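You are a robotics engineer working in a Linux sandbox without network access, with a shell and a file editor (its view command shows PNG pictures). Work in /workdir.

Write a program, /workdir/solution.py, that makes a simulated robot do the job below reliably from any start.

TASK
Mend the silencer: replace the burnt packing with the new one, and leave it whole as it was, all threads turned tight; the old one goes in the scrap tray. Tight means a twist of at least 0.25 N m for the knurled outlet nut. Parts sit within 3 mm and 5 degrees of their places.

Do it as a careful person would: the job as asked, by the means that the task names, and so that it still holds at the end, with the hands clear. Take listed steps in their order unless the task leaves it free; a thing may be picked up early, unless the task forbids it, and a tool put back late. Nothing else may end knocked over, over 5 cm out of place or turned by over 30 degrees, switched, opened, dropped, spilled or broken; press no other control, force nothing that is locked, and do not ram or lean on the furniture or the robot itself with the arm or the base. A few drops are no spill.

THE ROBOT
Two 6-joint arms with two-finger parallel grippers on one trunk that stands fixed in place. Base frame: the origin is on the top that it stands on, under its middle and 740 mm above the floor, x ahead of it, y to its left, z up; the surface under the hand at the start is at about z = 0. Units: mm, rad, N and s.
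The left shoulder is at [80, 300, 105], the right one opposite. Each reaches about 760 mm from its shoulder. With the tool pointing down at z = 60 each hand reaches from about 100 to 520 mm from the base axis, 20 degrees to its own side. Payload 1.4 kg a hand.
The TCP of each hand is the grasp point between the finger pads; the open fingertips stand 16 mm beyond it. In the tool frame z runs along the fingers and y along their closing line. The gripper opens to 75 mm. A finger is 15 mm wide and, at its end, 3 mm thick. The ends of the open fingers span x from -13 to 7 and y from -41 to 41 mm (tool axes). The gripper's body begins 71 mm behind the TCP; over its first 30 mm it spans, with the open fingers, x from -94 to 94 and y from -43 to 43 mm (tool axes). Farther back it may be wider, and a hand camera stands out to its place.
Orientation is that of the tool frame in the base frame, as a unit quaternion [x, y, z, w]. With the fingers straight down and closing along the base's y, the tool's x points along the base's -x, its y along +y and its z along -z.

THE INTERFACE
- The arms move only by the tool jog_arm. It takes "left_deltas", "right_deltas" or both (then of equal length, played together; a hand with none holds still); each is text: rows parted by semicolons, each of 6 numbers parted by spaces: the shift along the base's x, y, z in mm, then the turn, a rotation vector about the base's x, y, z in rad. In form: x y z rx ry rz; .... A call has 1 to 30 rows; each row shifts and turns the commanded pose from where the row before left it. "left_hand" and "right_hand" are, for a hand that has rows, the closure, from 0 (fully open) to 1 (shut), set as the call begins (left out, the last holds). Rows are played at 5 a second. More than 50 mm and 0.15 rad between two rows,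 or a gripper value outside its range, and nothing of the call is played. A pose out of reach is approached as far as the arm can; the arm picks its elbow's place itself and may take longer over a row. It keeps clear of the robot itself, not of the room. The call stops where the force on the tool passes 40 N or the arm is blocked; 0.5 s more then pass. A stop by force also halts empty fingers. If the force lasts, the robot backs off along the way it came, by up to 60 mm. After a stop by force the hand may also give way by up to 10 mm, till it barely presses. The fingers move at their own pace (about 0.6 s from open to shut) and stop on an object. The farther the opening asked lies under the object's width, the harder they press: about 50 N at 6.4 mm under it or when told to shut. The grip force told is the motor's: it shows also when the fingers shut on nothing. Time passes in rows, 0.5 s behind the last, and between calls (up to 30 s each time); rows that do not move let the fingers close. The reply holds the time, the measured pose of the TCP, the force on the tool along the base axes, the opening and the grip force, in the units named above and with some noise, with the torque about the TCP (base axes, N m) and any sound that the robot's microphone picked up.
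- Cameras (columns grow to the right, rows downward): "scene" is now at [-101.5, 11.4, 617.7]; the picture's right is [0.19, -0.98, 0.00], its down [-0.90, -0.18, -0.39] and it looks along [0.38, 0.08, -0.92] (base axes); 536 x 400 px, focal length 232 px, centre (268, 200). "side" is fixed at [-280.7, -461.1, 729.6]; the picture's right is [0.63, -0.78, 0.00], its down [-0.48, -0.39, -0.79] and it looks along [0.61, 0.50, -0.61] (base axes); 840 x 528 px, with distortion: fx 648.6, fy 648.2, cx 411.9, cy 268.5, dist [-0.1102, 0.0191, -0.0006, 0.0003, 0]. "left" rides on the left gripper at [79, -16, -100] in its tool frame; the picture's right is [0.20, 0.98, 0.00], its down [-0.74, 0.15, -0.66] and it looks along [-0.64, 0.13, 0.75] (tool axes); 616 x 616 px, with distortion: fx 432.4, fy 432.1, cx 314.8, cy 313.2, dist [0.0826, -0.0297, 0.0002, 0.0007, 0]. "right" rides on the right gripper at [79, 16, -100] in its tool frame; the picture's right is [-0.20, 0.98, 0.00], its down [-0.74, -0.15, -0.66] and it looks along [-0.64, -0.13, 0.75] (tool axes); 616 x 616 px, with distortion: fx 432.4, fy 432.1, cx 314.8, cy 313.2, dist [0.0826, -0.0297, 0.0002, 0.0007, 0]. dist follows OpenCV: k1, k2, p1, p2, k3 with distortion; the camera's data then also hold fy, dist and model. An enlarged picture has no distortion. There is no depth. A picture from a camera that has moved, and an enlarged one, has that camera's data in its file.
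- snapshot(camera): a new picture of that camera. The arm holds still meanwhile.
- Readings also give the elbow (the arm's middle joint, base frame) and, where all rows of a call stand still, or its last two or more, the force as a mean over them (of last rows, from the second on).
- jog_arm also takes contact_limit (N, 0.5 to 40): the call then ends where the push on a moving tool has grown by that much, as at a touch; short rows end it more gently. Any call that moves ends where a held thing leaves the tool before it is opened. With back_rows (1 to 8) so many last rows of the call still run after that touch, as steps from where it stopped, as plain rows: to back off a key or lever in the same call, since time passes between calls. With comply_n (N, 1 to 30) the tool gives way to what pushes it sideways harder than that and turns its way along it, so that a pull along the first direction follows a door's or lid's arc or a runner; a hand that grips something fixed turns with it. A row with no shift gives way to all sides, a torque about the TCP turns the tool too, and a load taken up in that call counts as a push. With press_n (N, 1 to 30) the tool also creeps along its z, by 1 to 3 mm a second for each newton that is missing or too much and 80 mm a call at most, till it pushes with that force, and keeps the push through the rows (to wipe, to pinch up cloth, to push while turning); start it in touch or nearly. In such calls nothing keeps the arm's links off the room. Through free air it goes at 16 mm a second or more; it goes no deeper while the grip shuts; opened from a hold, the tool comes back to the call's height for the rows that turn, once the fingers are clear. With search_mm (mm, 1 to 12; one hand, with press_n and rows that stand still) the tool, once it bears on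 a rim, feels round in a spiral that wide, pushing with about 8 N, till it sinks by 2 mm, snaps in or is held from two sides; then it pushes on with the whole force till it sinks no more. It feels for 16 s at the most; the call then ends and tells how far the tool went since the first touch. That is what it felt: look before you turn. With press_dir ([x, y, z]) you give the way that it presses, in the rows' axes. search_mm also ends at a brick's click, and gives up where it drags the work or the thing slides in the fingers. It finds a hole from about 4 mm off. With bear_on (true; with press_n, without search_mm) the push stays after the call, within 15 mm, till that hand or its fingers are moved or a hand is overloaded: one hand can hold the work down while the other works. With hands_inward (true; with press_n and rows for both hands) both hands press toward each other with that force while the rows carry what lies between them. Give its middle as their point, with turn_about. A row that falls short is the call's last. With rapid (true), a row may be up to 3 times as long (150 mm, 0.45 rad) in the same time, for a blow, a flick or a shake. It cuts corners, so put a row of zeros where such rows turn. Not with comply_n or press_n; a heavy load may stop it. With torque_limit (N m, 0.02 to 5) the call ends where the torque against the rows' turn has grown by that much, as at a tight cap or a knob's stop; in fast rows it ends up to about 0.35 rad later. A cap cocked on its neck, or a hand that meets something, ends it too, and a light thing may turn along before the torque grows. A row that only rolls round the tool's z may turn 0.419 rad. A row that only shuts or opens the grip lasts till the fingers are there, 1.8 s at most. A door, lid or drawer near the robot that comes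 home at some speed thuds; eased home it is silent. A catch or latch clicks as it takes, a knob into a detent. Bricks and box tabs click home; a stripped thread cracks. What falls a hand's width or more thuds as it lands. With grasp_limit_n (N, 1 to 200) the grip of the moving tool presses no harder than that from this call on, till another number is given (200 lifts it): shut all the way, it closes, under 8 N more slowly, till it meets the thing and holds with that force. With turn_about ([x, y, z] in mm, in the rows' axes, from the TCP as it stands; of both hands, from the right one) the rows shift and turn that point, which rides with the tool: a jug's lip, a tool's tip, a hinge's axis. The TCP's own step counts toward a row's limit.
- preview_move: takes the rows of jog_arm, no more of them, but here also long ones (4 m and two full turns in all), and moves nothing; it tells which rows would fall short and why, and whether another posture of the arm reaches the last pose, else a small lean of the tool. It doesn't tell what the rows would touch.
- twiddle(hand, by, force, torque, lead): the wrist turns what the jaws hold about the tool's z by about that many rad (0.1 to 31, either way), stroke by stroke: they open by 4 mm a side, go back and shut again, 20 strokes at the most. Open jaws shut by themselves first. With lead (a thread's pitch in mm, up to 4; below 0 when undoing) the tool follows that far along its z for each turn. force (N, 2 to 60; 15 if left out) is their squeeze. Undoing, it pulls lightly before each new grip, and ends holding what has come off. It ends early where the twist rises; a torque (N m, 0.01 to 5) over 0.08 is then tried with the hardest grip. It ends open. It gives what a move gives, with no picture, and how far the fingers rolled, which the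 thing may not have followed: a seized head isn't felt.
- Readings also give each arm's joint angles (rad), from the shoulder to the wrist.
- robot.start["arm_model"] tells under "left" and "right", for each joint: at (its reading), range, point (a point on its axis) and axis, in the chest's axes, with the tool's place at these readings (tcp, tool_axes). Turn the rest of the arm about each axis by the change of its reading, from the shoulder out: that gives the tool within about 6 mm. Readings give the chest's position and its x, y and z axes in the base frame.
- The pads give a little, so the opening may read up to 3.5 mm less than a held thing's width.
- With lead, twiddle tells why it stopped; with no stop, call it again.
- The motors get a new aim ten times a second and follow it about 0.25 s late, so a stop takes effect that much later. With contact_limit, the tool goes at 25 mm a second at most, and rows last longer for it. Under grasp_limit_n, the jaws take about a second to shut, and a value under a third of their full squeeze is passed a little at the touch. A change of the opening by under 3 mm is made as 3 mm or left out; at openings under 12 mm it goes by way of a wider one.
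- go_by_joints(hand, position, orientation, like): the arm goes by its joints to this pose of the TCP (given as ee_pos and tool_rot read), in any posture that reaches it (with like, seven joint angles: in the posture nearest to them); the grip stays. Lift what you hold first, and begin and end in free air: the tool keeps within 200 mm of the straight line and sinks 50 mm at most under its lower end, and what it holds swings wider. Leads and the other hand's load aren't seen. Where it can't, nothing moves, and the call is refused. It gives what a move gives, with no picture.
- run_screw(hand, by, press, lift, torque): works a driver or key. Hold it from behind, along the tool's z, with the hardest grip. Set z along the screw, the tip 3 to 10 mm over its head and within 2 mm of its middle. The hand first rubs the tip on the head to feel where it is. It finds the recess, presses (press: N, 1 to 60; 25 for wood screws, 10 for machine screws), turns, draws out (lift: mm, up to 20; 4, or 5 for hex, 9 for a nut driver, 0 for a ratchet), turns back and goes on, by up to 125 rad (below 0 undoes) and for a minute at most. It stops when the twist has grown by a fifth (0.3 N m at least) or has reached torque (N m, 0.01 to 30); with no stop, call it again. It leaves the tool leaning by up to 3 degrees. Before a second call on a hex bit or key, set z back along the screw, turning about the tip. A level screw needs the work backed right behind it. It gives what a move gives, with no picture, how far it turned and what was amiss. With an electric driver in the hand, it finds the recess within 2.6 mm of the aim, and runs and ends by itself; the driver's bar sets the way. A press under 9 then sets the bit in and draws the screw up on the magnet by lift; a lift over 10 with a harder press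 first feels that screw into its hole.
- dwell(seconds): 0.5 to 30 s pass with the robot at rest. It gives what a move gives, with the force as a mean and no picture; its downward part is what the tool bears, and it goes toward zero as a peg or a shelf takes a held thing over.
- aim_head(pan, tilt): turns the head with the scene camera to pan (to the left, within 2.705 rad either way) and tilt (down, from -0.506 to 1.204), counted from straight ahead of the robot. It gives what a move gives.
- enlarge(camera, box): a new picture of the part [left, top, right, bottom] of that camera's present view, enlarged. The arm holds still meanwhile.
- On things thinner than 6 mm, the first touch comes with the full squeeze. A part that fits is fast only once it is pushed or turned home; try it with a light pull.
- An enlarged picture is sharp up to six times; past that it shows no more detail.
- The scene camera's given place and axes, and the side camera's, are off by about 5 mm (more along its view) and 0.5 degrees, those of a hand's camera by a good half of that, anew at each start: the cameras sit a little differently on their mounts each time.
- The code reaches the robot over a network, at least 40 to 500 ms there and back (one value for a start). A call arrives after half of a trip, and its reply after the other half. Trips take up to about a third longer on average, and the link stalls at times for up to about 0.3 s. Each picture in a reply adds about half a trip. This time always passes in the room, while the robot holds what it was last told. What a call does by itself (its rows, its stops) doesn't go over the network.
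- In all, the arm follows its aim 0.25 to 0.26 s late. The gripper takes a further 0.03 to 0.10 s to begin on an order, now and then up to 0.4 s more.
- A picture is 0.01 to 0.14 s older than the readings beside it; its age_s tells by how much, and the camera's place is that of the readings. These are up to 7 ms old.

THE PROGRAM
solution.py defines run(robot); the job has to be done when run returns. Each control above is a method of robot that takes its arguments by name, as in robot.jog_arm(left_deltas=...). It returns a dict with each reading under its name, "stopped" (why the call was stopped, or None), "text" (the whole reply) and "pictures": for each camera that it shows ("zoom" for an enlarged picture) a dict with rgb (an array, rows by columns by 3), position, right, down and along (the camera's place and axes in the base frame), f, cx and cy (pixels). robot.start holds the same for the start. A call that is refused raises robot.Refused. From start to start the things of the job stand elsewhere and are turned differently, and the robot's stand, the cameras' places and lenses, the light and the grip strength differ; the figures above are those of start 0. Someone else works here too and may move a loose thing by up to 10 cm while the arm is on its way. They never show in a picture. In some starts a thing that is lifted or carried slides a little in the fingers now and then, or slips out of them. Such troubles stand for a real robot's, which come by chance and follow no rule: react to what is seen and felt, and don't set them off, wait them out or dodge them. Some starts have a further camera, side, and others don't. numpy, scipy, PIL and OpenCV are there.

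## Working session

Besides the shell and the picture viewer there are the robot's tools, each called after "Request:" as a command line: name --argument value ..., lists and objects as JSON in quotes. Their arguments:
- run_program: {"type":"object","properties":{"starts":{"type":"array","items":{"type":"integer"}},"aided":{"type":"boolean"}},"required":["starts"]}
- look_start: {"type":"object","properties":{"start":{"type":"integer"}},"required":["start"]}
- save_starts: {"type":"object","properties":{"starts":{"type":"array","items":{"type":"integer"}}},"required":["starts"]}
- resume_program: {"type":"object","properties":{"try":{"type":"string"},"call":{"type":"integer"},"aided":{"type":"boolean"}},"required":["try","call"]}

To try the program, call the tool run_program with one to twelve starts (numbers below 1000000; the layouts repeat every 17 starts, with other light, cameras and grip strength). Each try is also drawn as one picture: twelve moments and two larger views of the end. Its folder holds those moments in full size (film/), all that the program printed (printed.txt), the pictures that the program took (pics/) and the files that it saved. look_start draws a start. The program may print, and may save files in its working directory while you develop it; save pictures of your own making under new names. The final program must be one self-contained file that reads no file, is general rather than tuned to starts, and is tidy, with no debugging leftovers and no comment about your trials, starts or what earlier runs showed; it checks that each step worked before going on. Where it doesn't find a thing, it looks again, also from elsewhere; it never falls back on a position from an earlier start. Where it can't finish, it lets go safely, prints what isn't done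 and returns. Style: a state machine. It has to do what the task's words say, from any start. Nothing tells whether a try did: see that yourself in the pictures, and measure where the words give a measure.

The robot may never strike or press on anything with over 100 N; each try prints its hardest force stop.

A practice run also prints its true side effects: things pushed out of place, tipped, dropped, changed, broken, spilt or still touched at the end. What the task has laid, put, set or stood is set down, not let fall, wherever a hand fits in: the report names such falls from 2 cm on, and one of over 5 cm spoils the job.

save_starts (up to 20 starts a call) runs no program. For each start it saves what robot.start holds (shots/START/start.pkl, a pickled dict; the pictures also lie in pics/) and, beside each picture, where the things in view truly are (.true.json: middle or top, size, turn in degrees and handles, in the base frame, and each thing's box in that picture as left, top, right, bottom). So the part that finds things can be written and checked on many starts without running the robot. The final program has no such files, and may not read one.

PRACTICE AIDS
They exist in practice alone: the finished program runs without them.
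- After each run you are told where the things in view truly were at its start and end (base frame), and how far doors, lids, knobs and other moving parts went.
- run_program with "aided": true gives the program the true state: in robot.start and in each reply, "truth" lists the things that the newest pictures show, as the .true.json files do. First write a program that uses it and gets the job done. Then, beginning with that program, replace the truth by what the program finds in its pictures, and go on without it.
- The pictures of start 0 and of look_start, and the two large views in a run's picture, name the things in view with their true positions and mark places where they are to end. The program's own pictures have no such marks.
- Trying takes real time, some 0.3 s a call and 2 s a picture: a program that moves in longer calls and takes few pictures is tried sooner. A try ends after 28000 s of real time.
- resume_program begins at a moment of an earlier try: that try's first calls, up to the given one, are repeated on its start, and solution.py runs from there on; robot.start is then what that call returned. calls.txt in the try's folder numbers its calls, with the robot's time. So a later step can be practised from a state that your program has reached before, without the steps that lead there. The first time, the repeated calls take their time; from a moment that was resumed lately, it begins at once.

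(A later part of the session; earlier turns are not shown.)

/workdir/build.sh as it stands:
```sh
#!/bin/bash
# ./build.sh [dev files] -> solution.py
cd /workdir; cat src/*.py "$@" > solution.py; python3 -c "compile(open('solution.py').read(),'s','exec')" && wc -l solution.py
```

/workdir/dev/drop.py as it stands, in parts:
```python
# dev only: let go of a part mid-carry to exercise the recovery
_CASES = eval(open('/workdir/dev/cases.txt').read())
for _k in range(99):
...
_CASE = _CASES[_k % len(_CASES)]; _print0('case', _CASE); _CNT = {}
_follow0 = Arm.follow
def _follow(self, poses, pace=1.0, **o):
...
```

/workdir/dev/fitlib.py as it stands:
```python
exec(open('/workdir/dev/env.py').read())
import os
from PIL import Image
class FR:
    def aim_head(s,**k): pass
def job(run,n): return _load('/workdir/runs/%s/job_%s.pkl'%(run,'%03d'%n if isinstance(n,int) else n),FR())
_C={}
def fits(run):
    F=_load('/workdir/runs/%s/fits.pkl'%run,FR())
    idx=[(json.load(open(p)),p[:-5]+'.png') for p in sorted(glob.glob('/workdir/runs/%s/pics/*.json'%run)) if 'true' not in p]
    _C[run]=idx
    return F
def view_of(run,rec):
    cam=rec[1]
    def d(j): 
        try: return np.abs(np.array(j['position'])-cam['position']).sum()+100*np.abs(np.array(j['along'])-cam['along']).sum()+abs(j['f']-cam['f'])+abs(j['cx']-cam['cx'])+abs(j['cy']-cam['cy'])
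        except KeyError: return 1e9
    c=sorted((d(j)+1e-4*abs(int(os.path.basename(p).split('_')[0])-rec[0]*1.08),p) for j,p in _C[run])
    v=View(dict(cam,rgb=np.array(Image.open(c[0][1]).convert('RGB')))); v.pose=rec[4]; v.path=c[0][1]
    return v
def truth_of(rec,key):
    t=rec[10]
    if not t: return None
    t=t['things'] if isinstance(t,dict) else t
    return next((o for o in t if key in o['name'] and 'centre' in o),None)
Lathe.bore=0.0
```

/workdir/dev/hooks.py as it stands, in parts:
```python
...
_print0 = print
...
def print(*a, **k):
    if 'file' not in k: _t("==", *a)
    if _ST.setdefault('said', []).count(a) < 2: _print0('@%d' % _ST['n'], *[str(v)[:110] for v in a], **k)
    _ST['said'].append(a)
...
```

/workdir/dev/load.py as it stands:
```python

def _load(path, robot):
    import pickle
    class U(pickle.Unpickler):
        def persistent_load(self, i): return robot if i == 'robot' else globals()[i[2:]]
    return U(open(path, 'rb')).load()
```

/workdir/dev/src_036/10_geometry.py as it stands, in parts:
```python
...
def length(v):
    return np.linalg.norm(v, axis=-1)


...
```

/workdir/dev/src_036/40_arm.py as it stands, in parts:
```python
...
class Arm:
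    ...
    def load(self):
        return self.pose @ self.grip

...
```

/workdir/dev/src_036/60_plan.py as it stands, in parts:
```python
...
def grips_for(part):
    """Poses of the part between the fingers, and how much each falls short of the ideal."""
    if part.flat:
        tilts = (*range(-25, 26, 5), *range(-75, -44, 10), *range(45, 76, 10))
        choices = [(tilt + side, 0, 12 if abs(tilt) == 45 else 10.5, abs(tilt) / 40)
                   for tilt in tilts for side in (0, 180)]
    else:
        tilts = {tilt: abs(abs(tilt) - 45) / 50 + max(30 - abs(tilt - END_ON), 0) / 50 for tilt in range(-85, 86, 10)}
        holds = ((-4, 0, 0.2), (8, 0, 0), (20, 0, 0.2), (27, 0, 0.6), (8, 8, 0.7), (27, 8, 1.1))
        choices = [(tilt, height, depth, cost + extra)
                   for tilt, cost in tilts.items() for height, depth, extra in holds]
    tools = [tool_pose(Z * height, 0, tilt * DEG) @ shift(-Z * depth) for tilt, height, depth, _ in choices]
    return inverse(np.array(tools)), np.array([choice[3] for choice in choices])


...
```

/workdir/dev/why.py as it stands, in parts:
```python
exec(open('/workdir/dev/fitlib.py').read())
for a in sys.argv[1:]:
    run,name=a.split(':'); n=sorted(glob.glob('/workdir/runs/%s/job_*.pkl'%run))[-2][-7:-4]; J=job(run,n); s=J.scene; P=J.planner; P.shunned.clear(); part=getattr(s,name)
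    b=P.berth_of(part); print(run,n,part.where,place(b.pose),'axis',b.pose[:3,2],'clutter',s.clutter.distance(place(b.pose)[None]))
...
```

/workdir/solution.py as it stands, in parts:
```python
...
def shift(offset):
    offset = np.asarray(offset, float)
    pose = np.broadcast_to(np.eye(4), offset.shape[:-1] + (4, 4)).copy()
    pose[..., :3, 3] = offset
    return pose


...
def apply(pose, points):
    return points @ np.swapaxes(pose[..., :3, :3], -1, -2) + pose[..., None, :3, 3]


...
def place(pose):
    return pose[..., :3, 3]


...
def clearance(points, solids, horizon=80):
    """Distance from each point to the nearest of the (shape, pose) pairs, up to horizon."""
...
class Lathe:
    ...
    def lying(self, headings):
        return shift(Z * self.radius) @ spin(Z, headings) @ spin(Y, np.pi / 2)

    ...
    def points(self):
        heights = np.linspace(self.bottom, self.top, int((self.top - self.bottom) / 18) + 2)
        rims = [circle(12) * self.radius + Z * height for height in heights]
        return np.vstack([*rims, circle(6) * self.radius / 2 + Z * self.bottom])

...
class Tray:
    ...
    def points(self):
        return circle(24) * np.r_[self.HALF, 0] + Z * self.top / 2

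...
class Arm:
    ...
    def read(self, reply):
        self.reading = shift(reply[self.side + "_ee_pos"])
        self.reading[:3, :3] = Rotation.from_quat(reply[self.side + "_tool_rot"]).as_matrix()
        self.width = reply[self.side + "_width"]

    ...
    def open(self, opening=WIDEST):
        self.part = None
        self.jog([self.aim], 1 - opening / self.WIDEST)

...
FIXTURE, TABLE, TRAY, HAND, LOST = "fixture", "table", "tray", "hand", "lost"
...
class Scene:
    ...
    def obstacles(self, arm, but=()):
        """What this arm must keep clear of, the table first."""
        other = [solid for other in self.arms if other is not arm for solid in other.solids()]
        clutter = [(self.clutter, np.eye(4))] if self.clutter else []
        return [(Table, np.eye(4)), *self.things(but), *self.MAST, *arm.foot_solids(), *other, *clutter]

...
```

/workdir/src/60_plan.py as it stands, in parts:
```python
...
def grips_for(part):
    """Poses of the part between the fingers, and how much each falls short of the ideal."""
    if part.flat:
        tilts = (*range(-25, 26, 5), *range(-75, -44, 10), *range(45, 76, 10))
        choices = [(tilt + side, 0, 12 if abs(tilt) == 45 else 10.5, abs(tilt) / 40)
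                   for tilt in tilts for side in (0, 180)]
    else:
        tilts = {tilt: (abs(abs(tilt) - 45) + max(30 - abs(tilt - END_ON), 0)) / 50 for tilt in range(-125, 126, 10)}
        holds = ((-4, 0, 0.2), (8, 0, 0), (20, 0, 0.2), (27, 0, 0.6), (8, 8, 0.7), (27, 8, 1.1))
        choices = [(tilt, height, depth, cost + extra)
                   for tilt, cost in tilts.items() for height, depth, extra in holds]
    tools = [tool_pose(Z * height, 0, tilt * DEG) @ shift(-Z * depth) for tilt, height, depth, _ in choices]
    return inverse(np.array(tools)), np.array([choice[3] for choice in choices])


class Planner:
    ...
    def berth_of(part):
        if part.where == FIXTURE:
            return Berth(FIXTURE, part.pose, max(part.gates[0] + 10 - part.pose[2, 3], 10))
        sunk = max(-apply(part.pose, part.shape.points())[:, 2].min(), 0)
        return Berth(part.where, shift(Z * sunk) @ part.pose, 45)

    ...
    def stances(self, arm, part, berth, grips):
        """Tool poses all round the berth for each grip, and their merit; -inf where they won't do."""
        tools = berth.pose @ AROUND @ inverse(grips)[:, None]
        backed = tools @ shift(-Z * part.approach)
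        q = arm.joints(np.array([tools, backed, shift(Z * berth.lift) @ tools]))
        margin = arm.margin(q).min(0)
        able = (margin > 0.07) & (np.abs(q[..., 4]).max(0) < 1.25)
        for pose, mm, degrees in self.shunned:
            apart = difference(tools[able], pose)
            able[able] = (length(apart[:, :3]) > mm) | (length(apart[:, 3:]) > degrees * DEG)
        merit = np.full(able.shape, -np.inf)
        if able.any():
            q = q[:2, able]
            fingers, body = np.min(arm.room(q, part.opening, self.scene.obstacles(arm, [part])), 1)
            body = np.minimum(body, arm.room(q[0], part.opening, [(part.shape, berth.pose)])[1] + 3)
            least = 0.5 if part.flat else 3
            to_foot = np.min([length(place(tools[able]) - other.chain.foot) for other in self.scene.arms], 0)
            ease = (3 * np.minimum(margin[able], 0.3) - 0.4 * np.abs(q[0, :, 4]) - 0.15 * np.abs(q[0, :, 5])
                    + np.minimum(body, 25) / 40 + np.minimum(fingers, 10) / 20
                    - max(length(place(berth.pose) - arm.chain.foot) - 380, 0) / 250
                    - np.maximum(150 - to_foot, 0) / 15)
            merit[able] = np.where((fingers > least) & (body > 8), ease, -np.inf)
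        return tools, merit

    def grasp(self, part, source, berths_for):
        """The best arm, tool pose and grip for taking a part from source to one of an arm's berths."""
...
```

```bash
cd /workdir; ./build.sh >/dev/null; cat dev/env.py | head -30; cat > dev/lying.py <<'EOF'
exec(open('/workdir/dev/fitlib.py').read())
import inspect,re
src=open('/workdir/src/60_plan.py').read()
def variant(rng,least):
    g=dict(globals()); s=src.replace('range(-125, 126, 10)',rng).replace('0.5 if part.flat else 3',least); exec(s,g); return g['Planner']
V=[variant('range(-85, 86, 10)','0.5 if part.flat else 3'),variant('range(-125, 126, 10)','0.5 if part.flat else 3'),variant('range(-125, 126, 10)','0.5')]
rng=np.random.default_rng(int(sys.argv[1])); tot=np.zeros((3,2),int); N=0
for run in sys.argv[2:]:
    n=sorted(glob.glob('/workdir/runs/%s/job_*.pkl'%run))[-2][-7:-4]; J=job(run,n); s=J.scene; part=J.part=s.can
    for arm in s.arms: arm.part=None
    k=0
    while k<10:
        p=place(s.fixture)+np.r_[rng.normal(0,140,2),0]
        pose=shift(p)@part.shape.lying(np.array([rng.uniform(0,6.28)]))[0]
        if p[0]<100 or clearance(apply(pose,part.shape.points()),s.obstacles(s.arms[0],[part])[1:]).min()<3: continue
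        k+=1; N+=1; part.pose,part.where=pose,TABLE; res=[]
        for i,C in enumerate(V):
            J.planner=P=C(s)
            J.goal=FIXTURE; a=P.grasp(part,P.berth_of(part),J.berths) is not None
            J.goal=TABLE; b=a or P.grasp(part,P.berth_of(part),J.berths) is not None
            tot[i]+=[a,b]; res.append('F' if a else 'T' if b else '-')
        print(run[-3:],p[:2].round(),pose[:2,2].round(1),res,flush=True)
print(N,tot.tolist())
EOF
cp dev/solution_036.txt /tmp/keep036.py
(timeout 550 python3 dev/lying.py 1 044_start78 044_start76 > /tmp/l1.txt 2>&1 & timeout 550 python3 dev/lying.py 2 044_start79 044_start83 > /tmp/l2.txt 2>&1; wait); cat /tmp/l1.txt /tmp/l2.txt; cp dev/solution_036.txt solution.py
```

```text
import sys,json,pickle,glob,time
for _f in sorted(glob.glob('/workdir/src/*.py')): exec(compile(open(_f).read(),_f,'exec'))
sys.path.insert(0,'/workdir'); from mont import mont
np.set_printoptions(precision=2,suppress=True,linewidth=170)
def draw(view,group,pose,screens=(),im=None,col=(0,255,255)):
    im=np.clip(view.rgb[:,:,::-1],0,255).astype(np.uint8).copy() if im is None else im
    o=Outline(view,group,pose,screens)
    if len(o.points):
        off,ok=o.match(3)
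        for u,g in zip(o.pixels,ok&(abs(off)<1.5)): cv2.circle(im,(int(u[0]*16),int(u[1]*16)),18,col if g else (255,0,255),-1,cv2.LINE_AA,4)
    return im
exec(open('/workdir/dev/load.py').read())
t78 [108. 120.] [-0.9  0.5] ['F', 'F', 'F']
t78 [215.  75.] [-1.  -0.3] ['F', 'F', 'F']
t78 [187. -29.] [-0.3  0.9] ['F', 'F', 'F']
t78 [181. -43.] [-0. -1.] ['F', 'F', 'F']
t78 [219.  77.] [-0.4 -0.9] ['F', 'F', 'F']
t78 [220. 117.] [ 0.6 -0.8] ['T', 'T', 'T']
t78 [418.  -9.] [-1.   0.2] ['F', 'F', 'F']
t78 [ 153. -162.] [-0.2  1. ] ['F', 'F', 'F']
t78 [ 248. -120.] [-0.8 -0.5] ['F', 'F', 'F']
t78 [399.  21.] [0.2 1. ] ['F', 'F', 'F']
t76 [204.  52.] [-0.4  0.9] ['F', 'F', 'F']
t76 [414.  34.] [ 0.4 -0.9] ['F', 'F', 'F']
t76 [197.  72.] [ 0.1 -1. ] ['F', 'F', 'F']
t76 [193. 117.] [-1.   0.3] ['F', 'F', 'F']
t76 [ 153. -123.] [-0.2  1. ] ['F', 'F', 'F']
t76 [176. -19.] [-0.9 -0.5] ['F', 'F', 'F']
t76 [269. -67.] [ 0.9 -0.5] ['F', 'F', 'F']
t76 [160.  53.] [0.9 0.5] ['F', 'F', 'F']
t76 [146. -74.] [-0.8  0.6] ['T', 'T', 'T']
t76 [ 521. -113.] [-0.8  0.6] ['F', 'F', 'F']
20 [[18, 20], [18, 20], [18, 20]]
t79 [ 200. -106.] [-0.9  0.5] ['F', 'F', 'F']
t79 [ 263. -120.] [-0.6  0.8] ['F', 'F', 'F']
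t79 [104. 115.] [-1.   0.2] ['F', 'F', 'F']
t79 [363.  23.] [-0.4 -0.9] ['F', 'F', 'F']
t79 [381. -28.] [0.2 1. ] ['F', 'F', 'F']
t79 [ 235. -170.] [0.1 1. ] ['T', 'T', 'T']
t79 [ 231. -101.] [1.  0.1] ['F', 'F', 'F']
t79 [119.  32.] [ 1.  -0.1] ['T', 'T', 'T']
t79 [ 267. -112.] [-1.  -0.1] ['F', 'F', 'F']
t79 [ 151. -110.] [-0.8 -0.7] ['F', 'F', 'F']
t83 [ 427. -183.] [ 0.8 -0.6] ['T', 'T', 'F']
t83 [156. 186.] [0.9 0.5] ['F', 'F', 'F']
t83 [ 198. -126.] [-0.8  0.6] ['F', 'F', 'F']
t83 [ 102. -132.] [ 0.7 -0.7] ['F', 'F', 'F']
t83 [ 369. -111.] [0.8 0.6] ['F', 'F', 'F']
t83 [178. -21.] [-1.   0.2] ['T', 'T', 'T']
t83 [ 341. -267.] [ 1.  -0.2] ['T', 'T', 'T']
t83 [165. 192.] [-0.6 -0.8] ['F', 'F', 'F']
t83 [ 445. -244.] [0.9 0.5] ['-', 'T', 'T']
t83 [ 167. -117.] [-0.7 -0.7] ['F', 'F', 'F']
20 [[14, 19], [14, 20], [15, 20]]
```

```bash
cd /workdir; for s in 77 78 80; do head -5 runs/044_start$s/printed.txt; echo; done; cat dev/hooks.py | head -70; ls runs/044_start77 | head -20; python3 - <<'EOF'
import pickle,glob
for s in (77,78,80):
    print(s, open('/workdir/runs/044_start%d/calls.txt'%s).read()[:300])
EOF
```

```text
case ('nut', 'travel', 2, 0.8)
drop [307. -72. 169.]
@314 Setback: the right arm stopped: the held thing left the tool.
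@324 Setback: no hand has room to take the nut.
@329 Setback: no hand has room to take the nut.

case ('can', 'travel', 1, 0.6)
drop [387. 269. 143.]
@148 Setback: the left arm stopped: the held thing left the tool.
@239 Setback: no hand has room to take the can.
@245 Setback: no hand has room to take the can.

case ('nut', 'travel', 1, 0.15)
drop [318. -82. 152.]
@116 Setback: the right arm stopped: the held thing left the tool.
@298 Setback: no hand has room to take the nut.
@303 Setback: no hand has room to take the nut.



# ---- dev hooks
import pickle, sys, os, time, traceback
np.set_printoptions(precision=1, suppress=True, linewidth=220)
_print0 = print
_TR = open('trace.txt', 'w', buffering=1)
_ST = {'n': 0, 'clock': 0.0, 'truth': None, 'pic': None, 'k': 0}
_K = np.array([1, 1, 1, 57.3, 57.3, 57.3])
def _t(*a): _print0('%3d %5.1f' % (_ST['n'], _ST['clock']), *a, file=_TR)
def _who(d=2):
    f = sys._getframe(d); n = []
    while f and len(n) < 3:
        if f.f_code.co_name not in ('follow', 'move', 'jog', '_jog', 'learn', '_learn', '<lambda>', 'g'): n.append(f.f_code.co_name)
        f = f.f_back
    return '<'.join(n)
def _truth(name):
    t = _ST['truth']
    if not t: return ''
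    t = t['things'] if isinstance(t, dict) else t
    return ' '.join('%s%s/%s' % (o['name'].split()[-1 if 'pack' not in o['name'] else 0], [int(v) for v in o['centre']], o['tilt']) for o in t if 'centre' in o and any(k in o['name'] for k in name))
_jog0 = Arm.jog
def _jog(self, steps, closure=None, **o):
    a0 = self.aim; opts = dict(o); stop = _jog0(self, steps, closure, **o); r = _ST['reply']
    extra = [l for l in r['text'].split('\n') if not l.startswith(('clock', 'left_', 'right_', 'chest', 'head', 'truth')) and 'joints allow' not in l]
    _t(self.side[0], _who(), 'n%d' % len(steps), 'd', difference(steps[-1], a0)[:3], '' if closure is None else 'c%.2f' % closure, opts or '', 'p', place(self.pose), 'lag', difference(self.aim, self.reading) * _K,
       'F', np.array(r[self.side + '_contact_force']), 'Tz %.2f' % r[self.side + '_torque'][2], 'w', self.width, ('!! ' + str(extra)) if extra else '')
    return stop
Arm.jog = _jog
_fit0 = fit_pose
_NAMES = {'nut': ['nut'], 'can': ['silencer can', 'cap'], 'cap': ['cap'], 'Tra': ['tray'], 'old': ['burnt'], 'new': ['new']}
def fit_pose(view, group, guesses, covariance, screens=()):
    f = _fit0(view, group, guesses, covariance, screens); sh = group[0][0]
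    name = type(sh).__name__[:3] if not isinstance(sh, Lathe) else 'nut' if sh is NUT else 'cap' if sh is CAP else 'can' if sh.radius > 28 else 'old' if sh.paints[4] == 'dark' else 'new'
    _t('   fit', name, _who(), 's%.2f n%d' % (f.score, f.count), 'at', place(f.pose), 'tilt %.1f' % (axis_angle(f.pose[:3, 2], Z) / DEG), 'd', difference(f.pose, guesses[0]) * _K if len(guesses) == 1 else '', _truth(_NAMES.get(name, [])))
    if not hasattr(view, 'dbg'):
        view.dbg = np.clip(view.rgb[:, :, ::-1], 0, 255).astype(np.uint8).copy(); view.dbgn = _ST['n']
    o = Outline(view, group, f.pose, screens)
    if len(o.points):
        off, ok = o.match(3)
        for u, g in zip(o.pixels, ok & (abs(off) < 1.5)):
            cv2.circle(view.dbg, (int(u[0] * 16), int(u[1] * 16)), 20, ((0, 255, 255) if name == 'Fix' else (0, 255, 0)) if g else (255, 0, 255), -1, cv2.LINE_AA, 4)
    cv2.imwrite('o%03d.jpg' % view.dbgn, view.dbg, [cv2.IMWRITE_JPEG_QUALITY, 80])
    if _SAVE_FITS: _FITS.append((view.dbgn, view.cam, name, _who(), view.pose.copy(), group, guesses, covariance, [s for s in screens], f, _ST['truth']))
    return f
_SAVE_FITS = True; _FITS = []
def print(*a, **k):
    if 'file' not in k: _t("==", *a)
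    if _ST.setdefault('said', []).count(a) < 2: _print0('@%d' % _ST['n'], *[str(v)[:110] for v in a], **k)
    _ST['said'].append(a)
def _state(name):
    f = getattr(Job, name)
    def g(self):
        _t('==', name, getattr(self.part, 'name', ''), self.goal, [(p.name[:3], p.where[:3]) for p in self.scene.parts] if name == 'choose' else '')
        if name in ('choose', 'recover'): _ST['next'] = self.next = name; _dump('%03d' % _ST['n'])
        return f(self)
    setattr(Job, name, g)
for _n in ('survey', 'calibrate', 'choose', 'unscrew_nut', 'pick_up', 'deliver', 'tighten_nut', 'recover'): _state(_n)
_share0 = painted_share
def painted_share(view, shape, pose, hue, screens):
    v = _share0(view, shape, pose, hue, screens); _t('   share', hue, '%.2f' % v); return v
_run0 = run
def _hook(robot):
    for name in ('snapshot', 'enlarge', 'jog_arm', 'aim_head', 'dwell', 'preview_move'):
        def wrap(f):
            def g(**k):
                r = f(**k); _ST['n'] += 1; _ST['reply'] = r; _ST['clock'] = r.get('clock', _ST['clock']); _ST['truth'] = r.get('truth'); return r
            return g
        setattr(robot, name, wrap(getattr(robot, name)))
def run(robot):
calls.txt
film
film.png
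fits.pkl
job_018.pkl
job_125.pkl
job_158.pkl
job_193.pkl
job_233.pkl
job_294.pkl
job_314.pkl
job_324.pkl
job_329.pkl
job_334.pkl
job_339.pkl
job_344.pkl
job_349.pkl
job_354.pkl
o000.jpg
o005.jpg
77 1 1.4 s aim_head
2 4.9 s jog_arm
3 8.5 s jog_arm
4 8.8 s snapshot
5 9.8 s enlarge
6 12.9 s enlarge
7 14.6 s enlarge
8 16.4 s snapshot
9 23.4 s jog_arm
10 23.8 s snapshot
11 27.9 s jog_arm
12 28.2 s snapshot
13 35.3 s jog_arm
14 41.4 s jog_arm
15 41.8 s snapshot
16 45.8 s jog_arm
17 46.1 s snapshot
1
78 1 1.6 s aim_head
2 4.8 s jog_arm
3 8.1 s jog_arm
4 8.2 s snapshot
5 8.9 s enlarge
6 11.8 s enlarge
7 13.2 s enlarge
8 14.7 s snapshot
9 21.4 s jog_arm
10 21.5 s snapshot
11 24.9 s jog_arm
12 25.0 s snapshot
13 31.1 s jog_arm
14 37.3 s jog_arm
15 37.4 s snapshot
16 40.1 s jog_arm
17 40.2 s snapshot
1
80 1 1.5 s aim_head
2 4.8 s jog_arm
3 8.1 s jog_arm
4 8.2 s snapshot
5 8.9 s enlarge
6 11.5 s enlarge
7 13.0 s enlarge
8 14.4 s snapshot
9 21.1 s jog_arm
10 21.2 s snapshot
11 24.5 s jog_arm
12 24.7 s snapshot
13 31.2 s jog_arm
14 37.1 s jog_arm
15 37.3 s snapshot
16 41.0 s jog_arm
17 41.1 s snapshot
1
```

```bash
cd /workdir; ls runs/044_start77/pics | head -5; python3 - <<'EOF'
import json,glob
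C={}
for s,c in ((77,('nut','travel',2,0.8)),(80,('nut','travel',1,0.15)),(78,('can','travel',1,0.6))):
    p=sorted(glob.glob('/workdir/runs/044_start%d/pics/*left.json'%s))[0]
    j=json.load(open(p)); print(s,p,j['position']); C[tuple(j['position'])]=c
open('/workdir/dev/cases_keyed.txt','w').write(repr(C))
EOF
sed -n 70,100p dev/hooks.py
```

```text
000_left.json
000_left.png
000_right.json
000_right.png
000_scene.json
77 /workdir/runs/044_start77/pics/000_left.json [322.1, 280.4, 216.1]
80 /workdir/runs/044_start80/pics/000_left.json [320.6, 280.6, 216.0]
78 /workdir/runs/044_start78/pics/000_left.json [320.6, 281.3, 215.4]
def run(robot):
    _hook(robot)
    try: _run0(robot)
    except Exception:
        _t(traceback.format_exc()); _print0(traceback.format_exc()[-150:]); _dump('crash')
    with open('fits.pkl', 'wb') as f: _P(f).dump(_FITS)
_view0 = View.__init__
def _view(self, picture):
    _view0(self, picture); self.cam = {k: v for k, v in picture.items() if k != 'rgb'}
View.__init__ = _view
_init0 = Job.__init__
def _init(self, robot):
    _init0(self, robot); _ST['job'] = self; self.robot = robot
Job.__init__ = _init
def _plain(o):
    if isinstance(o, dict): return {k: _plain(v) for k, v in o.items()}
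    if isinstance(o, (list, tuple)): return type(o)(_plain(v) for v in o)
    return o
class _P(pickle.Pickler):
    def persistent_id(self, o):
        if o is _ST['job'].robot: return 'robot'
        if o is _ST['job'].robot.Refused: return 'g:Trouble'
        if isinstance(o, type) and globals().get(o.__name__) is o: return 'g:' + o.__name__
        if isinstance(o, Lathe):
            for n in ('NUT', 'CAN', 'CAP', 'CAPPED_CAN'):
                if globals()[n] is o: return 'g:' + n
    def reducer_override(self, o):
        if not isinstance(o, type) and globals().get(type(o).__name__) is type(o) and hasattr(o, '__dict__'): return (object.__new__, (type(o),), o.__dict__)
        return NotImplemented
def _dump(tag):
    if 'job' in _ST:
```

```bash
cd /workdir; python3 - <<'EOF'
s=open('dev/drop.py').read()
a=s.index("_CASES ="); b=s.index("_follow0")
s=s[:a]+'''_CASES = eval(open('/workdir/dev/cases_keyed.txt').read()); _CNT = {}; _CASE = None
_run1 = run
def run(robot):
    global _CASE
    p = np.array(robot.start['pictures']['left']['position'])
    _CASE = _CASES[min(_CASES, key=lambda k: length(p - k))]; _print0('case', _CASE)
    _run1(robot)
'''+s[b:]
open('dev/drop_keyed.py','w').write(s)
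EOF
./build.sh dev/hooks.py dev/drop_keyed.py
```

```text
2041 solution.py
```

Request:
run_program --starts '[77,80,78]' --aided true

```text
start 77: the program ran to its end; ended at 1151 s after 572 calls; force stops 0; side effects: none; picture: runs/045_start77/film.png
truly, at the start (base frame, mm): new packing middle [149.0, -213.0, 25.0], turned 7.0 degrees; silencer can middle [290.0, -50.0, 59.0], turned -90.0 degrees; silencer end cap middle [290.0, -50.0, 106.0], turned -90.0 degrees; knurled outlet nut middle [290.0, -50.0, 124.0], turned -90.0 degrees; scrap tray top [300.0, 210.0, 4.0], turned -90.0 degrees; scrap tray middle [300.0, 210.0, 18.0], turned -90.0 degrees; leaflet middle [581.0, 194.0, 133.0], turned -87.0 degrees; spray can middle [710.0, 550.0, 105.0], turned -114.0 degrees
truly, at the end (base frame, mm): new packing middle [291.0, -49.0, 59.0], turned -127.0 degrees; silencer can middle [291.0, -50.0, 59.0], turned -102.0 degrees; silencer end cap middle [290.0, -51.0, 106.0], turned -106.0 degrees; knurled outlet nut middle [290.0, -50.0, 125.0], turned -166.0 degrees; burnt packing middle [305.0, 209.0, 39.0], turned -40.0 degrees; scrap tray top [300.0, 210.0, 4.0], turned -90.0 degrees; scrap tray middle [300.0, 210.0, 18.0], turned -90.0 degrees
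case ('nut', 'travel', 2, 0.8)
drop [306. -72. 169.]
@323 Setback: the right arm stopped: the held thing left the tool.
@347 Setback: the right arm stopped: stopped in row 7 (right hand): the held thing left the tool; the commanded pos
@407 Setback: the right arm stopped: stopped in row 6 (right hand): the held thing left the tool; the commanded pos
@572 The silencer is mended.

start 80: the program ran to its end; ended at 996 s after 563 calls; force stops 0; side effects: none; picture: runs/045_start80/film.png
truly, at the start (base frame, mm): new packing middle [379.0, -182.0, 25.0], turned -124.0 degrees; silencer can middle [290.0, -50.0, 59.0], turned -90.0 degrees; silencer end cap middle [290.0, -50.0, 106.0], turned -90.0 degrees; knurled outlet nut middle [290.0, -50.0, 124.0], turned -90.0 degrees; scrap tray top [300.0, 210.0, 4.0], turned -90.0 degrees; scrap tray middle [300.0, 210.0, 18.0], turned -90.0 degrees; leaflet middle [593.0, 139.0, 133.0], turned -80.0 degrees; spray can middle [710.0, 550.0, 105.0], turned -114.0 degrees
truly, at the end (base frame, mm): new packing middle [291.0, -49.0, 59.0], turned 162.0 degrees; silencer can middle [291.0, -50.0, 59.0], turned -90.0 degrees; silencer end cap middle [291.0, -50.0, 106.0], turned -88.0 degrees; knurled outlet nut middle [290.0, -50.0, 124.0], turned -166.0 degrees; burnt packing middle [307.0, 206.0, 39.0], turned -44.0 degrees; scrap tray top [300.0, 210.0, 4.0], turned -90.0 degrees; scrap tray middle [300.0, 210.0, 18.0], turned -90.0 degrees
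case ('nut', 'travel', 1, 0.15)
drop [303. -69. 177.]
@115 Setback: the right arm stopped: the held thing left the tool.
@228 Setback: the new packing does not come down to its place.
@417 Setback: the right arm stopped: stopped in row 6 (right hand): the held thing left the tool; the commanded pos
@431 Setback: the nut is not where it was.
@563 The silencer is mended.

start 78: the program ran to its end; ended at 479 s after 272 calls; force stops 0; side effects: none; picture: runs/045_start78/film.png
truly, at the start (base frame, mm): new packing middle [215.0, 27.0, 25.0], turned -2.0 degrees; silencer can middle [290.0, 0.0, 59.0], turned -90.0 degrees; silencer end cap middle [290.0, 0.0, 106.0], turned -90.0 degrees; knurled outlet nut middle [290.0, 0.0, 124.0], turned -90.0 degrees; scrap tray top [300.0, 260.0, 4.0], turned -90.0 degrees; scrap tray middle [300.0, 260.0, 18.0], turned -90.0 degrees; leaflet middle [592.0, 109.0, 133.0], turned -78.0 degrees; anti-seize tin middle [710.0, -580.0, 35.0], turned -67.0 degrees; spray can middle [710.0, 600.0, 105.0], turned -114.0 degrees
truly, at the end (base frame, mm): new packing middle [290.0, 0.0, 59.0], turned 163.0 degrees; silencer can middle [420.0, 204.0, 28.0], turned 65.0 degrees; silencer end cap middle [463.0, 185.0, 28.0], turned 65.0 degrees; knurled outlet nut middle [334.0, -198.0, 9.0], turned -73.0 degrees; burnt packing middle [307.0, 259.0, 39.0], turned -36.0 degrees; scrap tray top [300.0, 260.0, 4.0], turned -90.0 degrees; scrap tray middle [300.0, 260.0, 18.0], turned -90.0 degrees
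case ('can', 'travel', 1, 0.6)
drop [382. 277. 139.]
@145 Setback: the left arm stopped: the held thing left the tool.
@236 Setback: no hand has room to take the can.
@242 Setback: no hand has room to take the can.
@272 Not done: the can is not in its place; the nut is not in its place; the nut has not been tightened.
```

```bash
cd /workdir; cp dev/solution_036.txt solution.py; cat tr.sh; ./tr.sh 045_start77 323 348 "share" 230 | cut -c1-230
```

```text
#!/bin/bash
# tr.sh run from to [grep -v pattern]
awk -v a=$2 -v b=$3 '($1+0>=a && $1+0<=b)' runs/$1/trace.txt | grep -Ev "${4:-^$}" | sed -e 's/<transfer//; s/<run//g; s/  */ /g; s/\[ /[/g; s/ \]/]/g' | cut -c1-${5:-175}
323 632.1 r _follow<travel<put n11 d [47.8 -123.5 -74.3] p [351.9 -195.9 105.1] lag [-1.2 -1. 0.4 -0.2 -0.1 -0.5] F [0.7 0.2 -0.3] Tz -0.02 w 0.0 
323 632.1 == Setback: the right arm stopped: the held thing left the tool.
323 632.1 == recover nut fixture 
324 633.1 r recover n1 d [0. 0. 0.] p [351.9 -195.8 105.1] lag [-1.2 -1.1 0.4 -0.2 -0.1 -0.5] F [0.3 1.3 -0.3] Tz -0.02 w 0.0 
325 634.6 r open<shed<recover n1 d [0. 0. 0.] c0.00 p [351.3 -196.2 105.2] lag [-0.6 -0.7 0.3 -0.2 -0. -0.2] F [-0.6 -0.3 -0.6] Tz 0.00 w 75.0 
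326 635.7 r open<recover n1 d [0. 0. 0.] c0.00 p [351.3 -196.2 105.2] lag [-0.6 -0.7 0.3 -0.2 -0. -0.2] F [-0.6 -0.8 -0.4] Tz 0.04 w 75.0 
327 638.0 r _follow<back_off<recover n7 d [-19.8 -7.1 66.5] p [332. -204.6 170.2] lag [-1.4 0.4 1.9 -0.1 -0.1 -0.] F [0.5 0. -1.9] Tz -0.02 w 75.0 
327 638.0 == survey nut fixture 
328 642.1 r _follow<travel<rest n16 d [-154.2 -286.6 58.2] p [178.9 -486.1 229.5] lag [-0.8 0.2 0.8 0.2 -0.1 -0.3] F [-0.8 0.2 -1.1] Tz -0.02 w 75.0 
330 642.1 fit Tra recognise<confirm<keep_track s0.94 n64 at [303.1 212.7 -3.1] tilt 2.1 d [-0.2 1.1 -2.6 0.6 2.3 1.] tray[300, 210, 18]/0
331 642.1 fit old recognise<confirm<keep_track s0.88 n104 at [308.6 210. 37.2] tilt 0.2 d [1.9 -2.8 -1.6 -0.4 -0.3 0.] burnt[305, 209, 39]/0
332 642.1 fit nut recognise<find<keep_track s0.76 n59 at [318.8 -92.1 26.9] tilt 90.0 d nut[315, -93, 27]/90
333 642.1 fit can recognise<check_cap<update s0.89 n157 at [293.4 -49. 60.4] tilt 0.3 d [-1.4 0.6 1.6 0.5 -0.4 -0.] can[290, -50, 59]/0 cap[290, -50, 106]/0
333 642.1 fit cap check_cap<update<survey s0.88 n66 at [293.1 -49.4 107.] tilt 0.1 d [-0.2 -0.2 -0.5 -0.1 0.1 0.] cap[290, -50, 106]/0
333 642.1 == choose nut fixture [('bur', 'tra'), ('new', 'fix'), ('can', 'fix'), ('nut', 'tab')]
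333 642.1 == pick_up nut fixture 
335 650.2 r open<reach_for<pick_up n1 d [0. 0. 0.] c0.22 p [179.2 -485.6 229.6] lag [-1.1 -0.3 0.7 -0. 0. -0.5] F [-0.1 -0.5 -0.5] Tz -0.03 w 58.9 
336 654.7 r _follow<travel<reach_for n18 d [153.7 379.7 -161.3] p [332.1 -110.1 69.4] lag [-1.2 -0.5 -0.4 -0.1 0.4 0.] F [0.4 0.8 1.2] Tz 0.01 w 58.9 
337 654.7 fit Fix learn_joints<look<sight s0.29 n87 at [294. -49.4 -0.] tilt 0.0 d [-0.1 -0. -0. 0. -0. 0.1] 
337 654.7 fit nut sight<reach_for<pick_up s0.80 n61 at [314.4 -91.7 26.9] tilt 90.6 d [-4.5 0.3 0. 0.3 0.4 -0.6] nut[315, -93, 27]/90
338 657.0 r _follow<reach<reach_for n2 d [-6.4 3.5 -7.5] p [325. -107.8 61.2] lag [-0.4 0.7 0.4 0.2 0.4 -0.4] F [1.4 -0.1 0.8] Tz -0.03 w 58.9 
339 657.0 fit Fix learn_joints<look<sight s0.32 n84 at [293.2 -49.2 0.1] tilt 0.0 d [-1. 0.1 0.1 -0. 0. 0.1] 
339 657.0 fit nut sight<reach_for<pick_up s0.71 n62 at [314.9 -91.7 26.6] tilt 89.8 d [0.5 0.1 -0.3 -0.4 -0.6 -0.8] nut[315, -93, 27]/90
340 659.5 r _follow<reach<reach_for n3 d [-3.7 8.1 -15.2] p [321.2 -100.3 46.2] lag [-0.4 1.2 0.2 0.1 0. -0.1] F [0.4 0.7 -0.2] Tz 0.01 w 58.9 
341 659.5 fit Fix learn_joints<look<sight s0.30 n81 at [294.3 -49.1 -0.1] tilt 0.0 d [0.1 0.3 -0.1 -0. -0. 0.] 
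341 659.5 fit nut sight<reach_for<pick_up s0.60 n62 at [315.4 -91.6 26.1] tilt 89.4 d [0.6 0.1 -0.5 -0.2 -0.3 -1.8] nut[315, -93, 27]/90
342 661.8 r _follow<reach<reach_for n2 d [-2.6 4.9 -11.8] p [319.1 -94.2 34.9] lag [-1. -0. -0.3 -0.2 0.2 -0.1] F [1.9 0.1 -0.4] Tz 0.03 w 58.9 
343 662.9 r _follow<reach<reach_for n1 d [-1.2 -1.3 -0.9] p [318.3 -94.7 34.2] lag [-1.4 -0.8 -0.5 -0. 0.3 -0.] F [5.2 0.4 0.] Tz 0.00 w 58.9 
344 664.3 r shut<close_on<pick_up n2 d [0. 0. 0.] c1.00 {'grasp_limit_n': 60} p [318.3 -95.6 34.] lag [-1.4 0.1 -0.3 -0.1 0.1 0.1] F [0.6 0.1 -1.3] Tz 0.00 w 38.9 
345 665.8 r _follow<reach<lift n3 d [0. 0. 14.] p [317.5 -95.3 45.] lag [-0.6 -0.2 2.8 0.2 -0.2 -0.] F [0.3 -0.4 -1.4] Tz -0.02 w 38.9 
346 665.8 fit nut measure_grip<look<lift s0.61 n49 at [314.5 -91.4 36.4] tilt 90.3 d [0.6 0.1 -0.1 0.4 0.5 -0.3] nut[314, -93, 37]/90
346 665.8 fit nut measure_grip<look<lift s0.59 n49 at [314.6 -91.4 36.1] tilt 90.4 d [0.6 0.1 -0.3 0.4 0.6 -0.4] nut[314, -93, 37]/90
346 665.8 fit nut measure_grip<look<lift s0.55 n64 at [316. -90.7 30.2] tilt 97.4 d nut[314, -93, 37]/90
346 665.8 fit Fix learn_joints<look<lift s0.28 n71 at [293.8 -49.2 -0.1] tilt 0.0 d [-0.3 0.1 -0.1 -0. -0. 0.] 
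347 669.4 r _follow<reach<lift n7 d [1.5 -0. 34.7] p [318.8 -94.9 80.3] lag [0. 0. 0. 0. 0. 0.] F [-0.4 -0.7 -3.] Tz 0.04 w 0.0 !! ['stopped in row 7 (right hand): the held thing left the tool; the commanded pose is now the measur
347 669.4 == Setback: the right arm stopped: stopped in row 7 (right hand): the held thing left the tool; the commanded pose is now the measured one.
347 669.4 == recover nut fixture 
348 670.5 r recover n1 d [0. 0. 0.] p [319.1 -95.1 80.] lag [-0.3 0.2 0.3 -0.1 0.1 0.] F [0.1 0.5 0.4] Tz -0.04 w 0.0 
```

```bash
cd /workdir; ./tr.sh 045_start77 349 432 "share|fit Fix|fit Tra|fit old|fit can|fit cap" 200 | cut -c1-200 | grep -E "==|shut|lift|nut\[" | head -70
```

```text
351 675.3 == survey nut fixture 
358 679.6 == choose nut fixture [('bur', 'tra'), ('new', 'fix'), ('can', 'fix'), ('nut', 'tab')]
358 679.6 == pick_up nut fixture 
369 703.4 r shut<close_on<pick_up n2 d [0. 0. 0.] c1.00 {'grasp_limit_n': 60} p [403. -82.6 16.1] lag [-1.6 0.8 -2. -0.3 0.4 0.2] F [-0.3 -0.1 0.7] Tz -0.01 w 39.3 
370 704.9 r _follow<reach<lift n3 d [0.2 0.1 14.] p [399.5 -84.6 22.9] lag [1.9 2.8 5.3 0.4 -0.8 0.2] F [-0.2 1.2 -1.2] Tz 0.01 w 39.3 
371 706.2 r _follow<reach<lift n2 d [3.5 2. 7.3] p [402.7 -82. 31.8] lag [2.1 2.2 3.6 0.4 -0.8 0.1] F [-2.5 -1.9 -1.2] Tz 0.02 w 39.3 
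372 706.2 fit nut measure_grip<look<lift s0.69 n55 at [406.4 -76.5 23.9] tilt 179.5 d [0.5 -1.2 -0.6 -0.3 0.3 -0.] nut[401, -80, 24]/180
373 709.0 r _follow<reach<lift n6 d [-0.5 -1. 28.7] p [402.2 -82.7 59.5] lag [1.7 1.7 4.7 0.3 -0.6 -0.] F [-2.2 -0.2 -2.4] Tz -0.01 w 39.3 
374 709.0 fit nut measure_grip<look<lift s0.58 n55 at [404.8 -77.4 51.4] tilt 179.4 d [-0.2 -0.7 -0. 0.1 -0.6 0.] nut[400, -80, 51]/180
374 709.0 fit nut measure_grip<look<lift s0.68 n56 at [406.8 -74.4 48.] tilt 172.0 d [1.8 2.4 -3.5 -6.6 4. -0.1] nut[400, -80, 51]/180
374 709.0 == deliver nut table 
377 722.7 fit nut measure_grip<look<put s0.54 n54 at [343.4 -241.5 57.6] tilt 89.7 d [-0.2 0.1 0. 0.4 0.1 0.2] nut[342, -243, 61]/90
377 722.7 fit nut measure_grip<look<put s0.73 n52 at [342.7 -238.4 54.2] tilt 82.6 d [-0.9 3.1 -3.4 7.4 1.5 0.1] nut[342, -243, 61]/90
379 726.5 fit nut measure_grip<look<steer s0.67 n55 at [343.4 -245.3 26.6] tilt 89.3 d [-0.1 0.1 -0.3 0.2 0. -0.] nut[343, -249, 34]/97
381 729.7 fit nut measure_grip<look<sink s0.69 n55 at [343.9 -245.7 17.3] tilt 89.9 d [-0. -0.1 0. -0.3 -0.1 0.2] nut[343, -250, 25]/97
384 733.2 fit nut sight<let_go<put s0.66 n62 at [338.9 -253.4 17.6] tilt 90.0 d [-4.9 -7.7 0.3 -0.2 -0. 1.] nut[337, -254, 21]/90
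384 733.2 == survey nut table 
389 737.9 fit nut recognise<confirm<keep_track s0.78 n77 at [343.9 -253.4 19.4] tilt 89.3 d [5. -0. 1.9 0.7 0.1 0.7] nut[337, -254, 21]/90
390 737.9 == choose nut table [('bur', 'tra'), ('new', 'fix'), ('can', 'fix'), ('nut', 'tab')]
390 737.9 == pick_up nut fixture 
395 751.6 fit nut sight<reach_for<pick_up s0.72 n61 at [342.6 -251.6 20.2] tilt 89.8 d [3.7 1.8 -0.2 0.2 0. 0.5] nut[337, -254, 21]/90
397 753.6 fit nut sight<reach_for<pick_up s0.78 n60 at [342.8 -252.3 20.2] tilt 89.9 d [0.2 -0.7 -0.1 -0.1 -0. -0.1] nut[337, -254, 21]/90
399 755.9 fit nut sight<reach_for<pick_up s0.92 n66 at [342.9 -252.2 20.] tilt 90.1 d [0.1 0.1 -0.2 -0.3 -0.1 -0.] nut[337, -254, 21]/90
401 759.5 r shut<close_on<pick_up n2 d [0. 0. 0.] c1.00 {'grasp_limit_n': 60} p [341.3 -251.8 27.9] lag [0.7 -0.9 -0.5 -0.1 -0.1 -0.1] F [-0.3 -0.2 -0.5] Tz -0.03 w 39.9 
402 761.0 r _follow<reach<lift n3 d [0.2 0.1 14.] p [340.6 -252.3 39.4] lag [1.4 -0.4 2. -0. -0.3 -0.2] F [-1.4 -0.1 -1.9] Tz 0.05 w 39.9 
403 761.0 fit nut measure_grip<look<lift s0.97 n69 at [341.2 -252.2 30.4] tilt 90.6 d [-1.3 -1. -0.9 -0.4 -0.1 0.1] nut[336, -255, 32]/90
404 763.7 r _follow<reach<lift n6 d [0.9 -0.7 33.6] p [340.7 -253.3 71.5] lag [1.8 -0.3 3.6 0.1 -0.6 -0.1] F [-0.4 -1. -1.8] Tz 0.00 w 39.9 
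405 763.7 fit nut measure_grip<look<lift s0.93 n69 at [341.2 -253.3 62.6] tilt 90.7 d [-0.1 -0. -0. 0. 0. -0.] nut[336, -255, 64]/90
405 763.7 == deliver nut fixture 
407 768.1 == Setback: the right arm stopped: stopped in row 6 (right hand): the held thing left the tool; the commanded pose is now the measured one.
407 768.1 == recover nut fixture 
411 774.0 == survey nut fixture 
417 782.2 fit nut recognise<find<keep_track s0.95 n87 at [329.9 -214.9 8.6] tilt 178.9 d nut[324, -215, 9]/180
418 782.2 == choose nut fixture [('bur', 'tra'), ('new', 'fix'), ('can', 'fix'), ('nut', 'tab')]
418 782.2 == pick_up nut fixture 
422 794.6 fit nut sight<reach_for<pick_up s0.90 n61 at [329.4 -213.7 9.6] tilt 179.3 d [-0.5 1.2 0.9 0.4 0.2 0.1] nut[324, -215, 9]/180
424 796.4 fit nut sight<reach_for<pick_up s0.87 n60 at [329.1 -214.1 9.6] tilt 179.5 d [-0.3 -0.4 -0. 0.2 0.2 0.1] nut[324, -215, 9]/180
426 798.5 fit nut sight<reach_for<pick_up s0.89 n61 at [330.6 -214.1 9.2] tilt 179.8 d [1.5 -0.1 -0.4 0.1 0.3 0.] nut[324, -215, 9]/180
429 803.1 r shut<close_on<pick_up n2 d [0. 0. 0.] c1.00 {'grasp_limit_n': 60} p [325.3 -215.8 16.6] lag [-2.2 -0.5 -2.8 0.2 0.9 0.3] F [-3.1 -0.4 1.5] Tz -0.01 w 39.9 
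430 804.6 r _follow<reach<lift n3 d [0.4 0.1 14.] p [320.1 -216.7 24.2] lag [3.2 0.5 3.6 0.6 -0.7 0.2] F [-0.2 0. -1.6] Tz 0.00 w 39.8 
431 805.8 r _follow<reach<lift n2 d [5.4 1. 6.4] p [324.2 -216.1 29.3] lag [4.4 0.8 4.9 0.5 -1. 0.2] F [-0.2 -0.1 -1.2] Tz -0.01 w 39.8 
432 805.8 fit nut measure_grip<look<lift s0.73 n55 at [329.7 -213.6 22.3] tilt 178.8 d [0.3 0.7 -0.1 -0.5 0.9 0.] nut[325, -214, 21]/180
```

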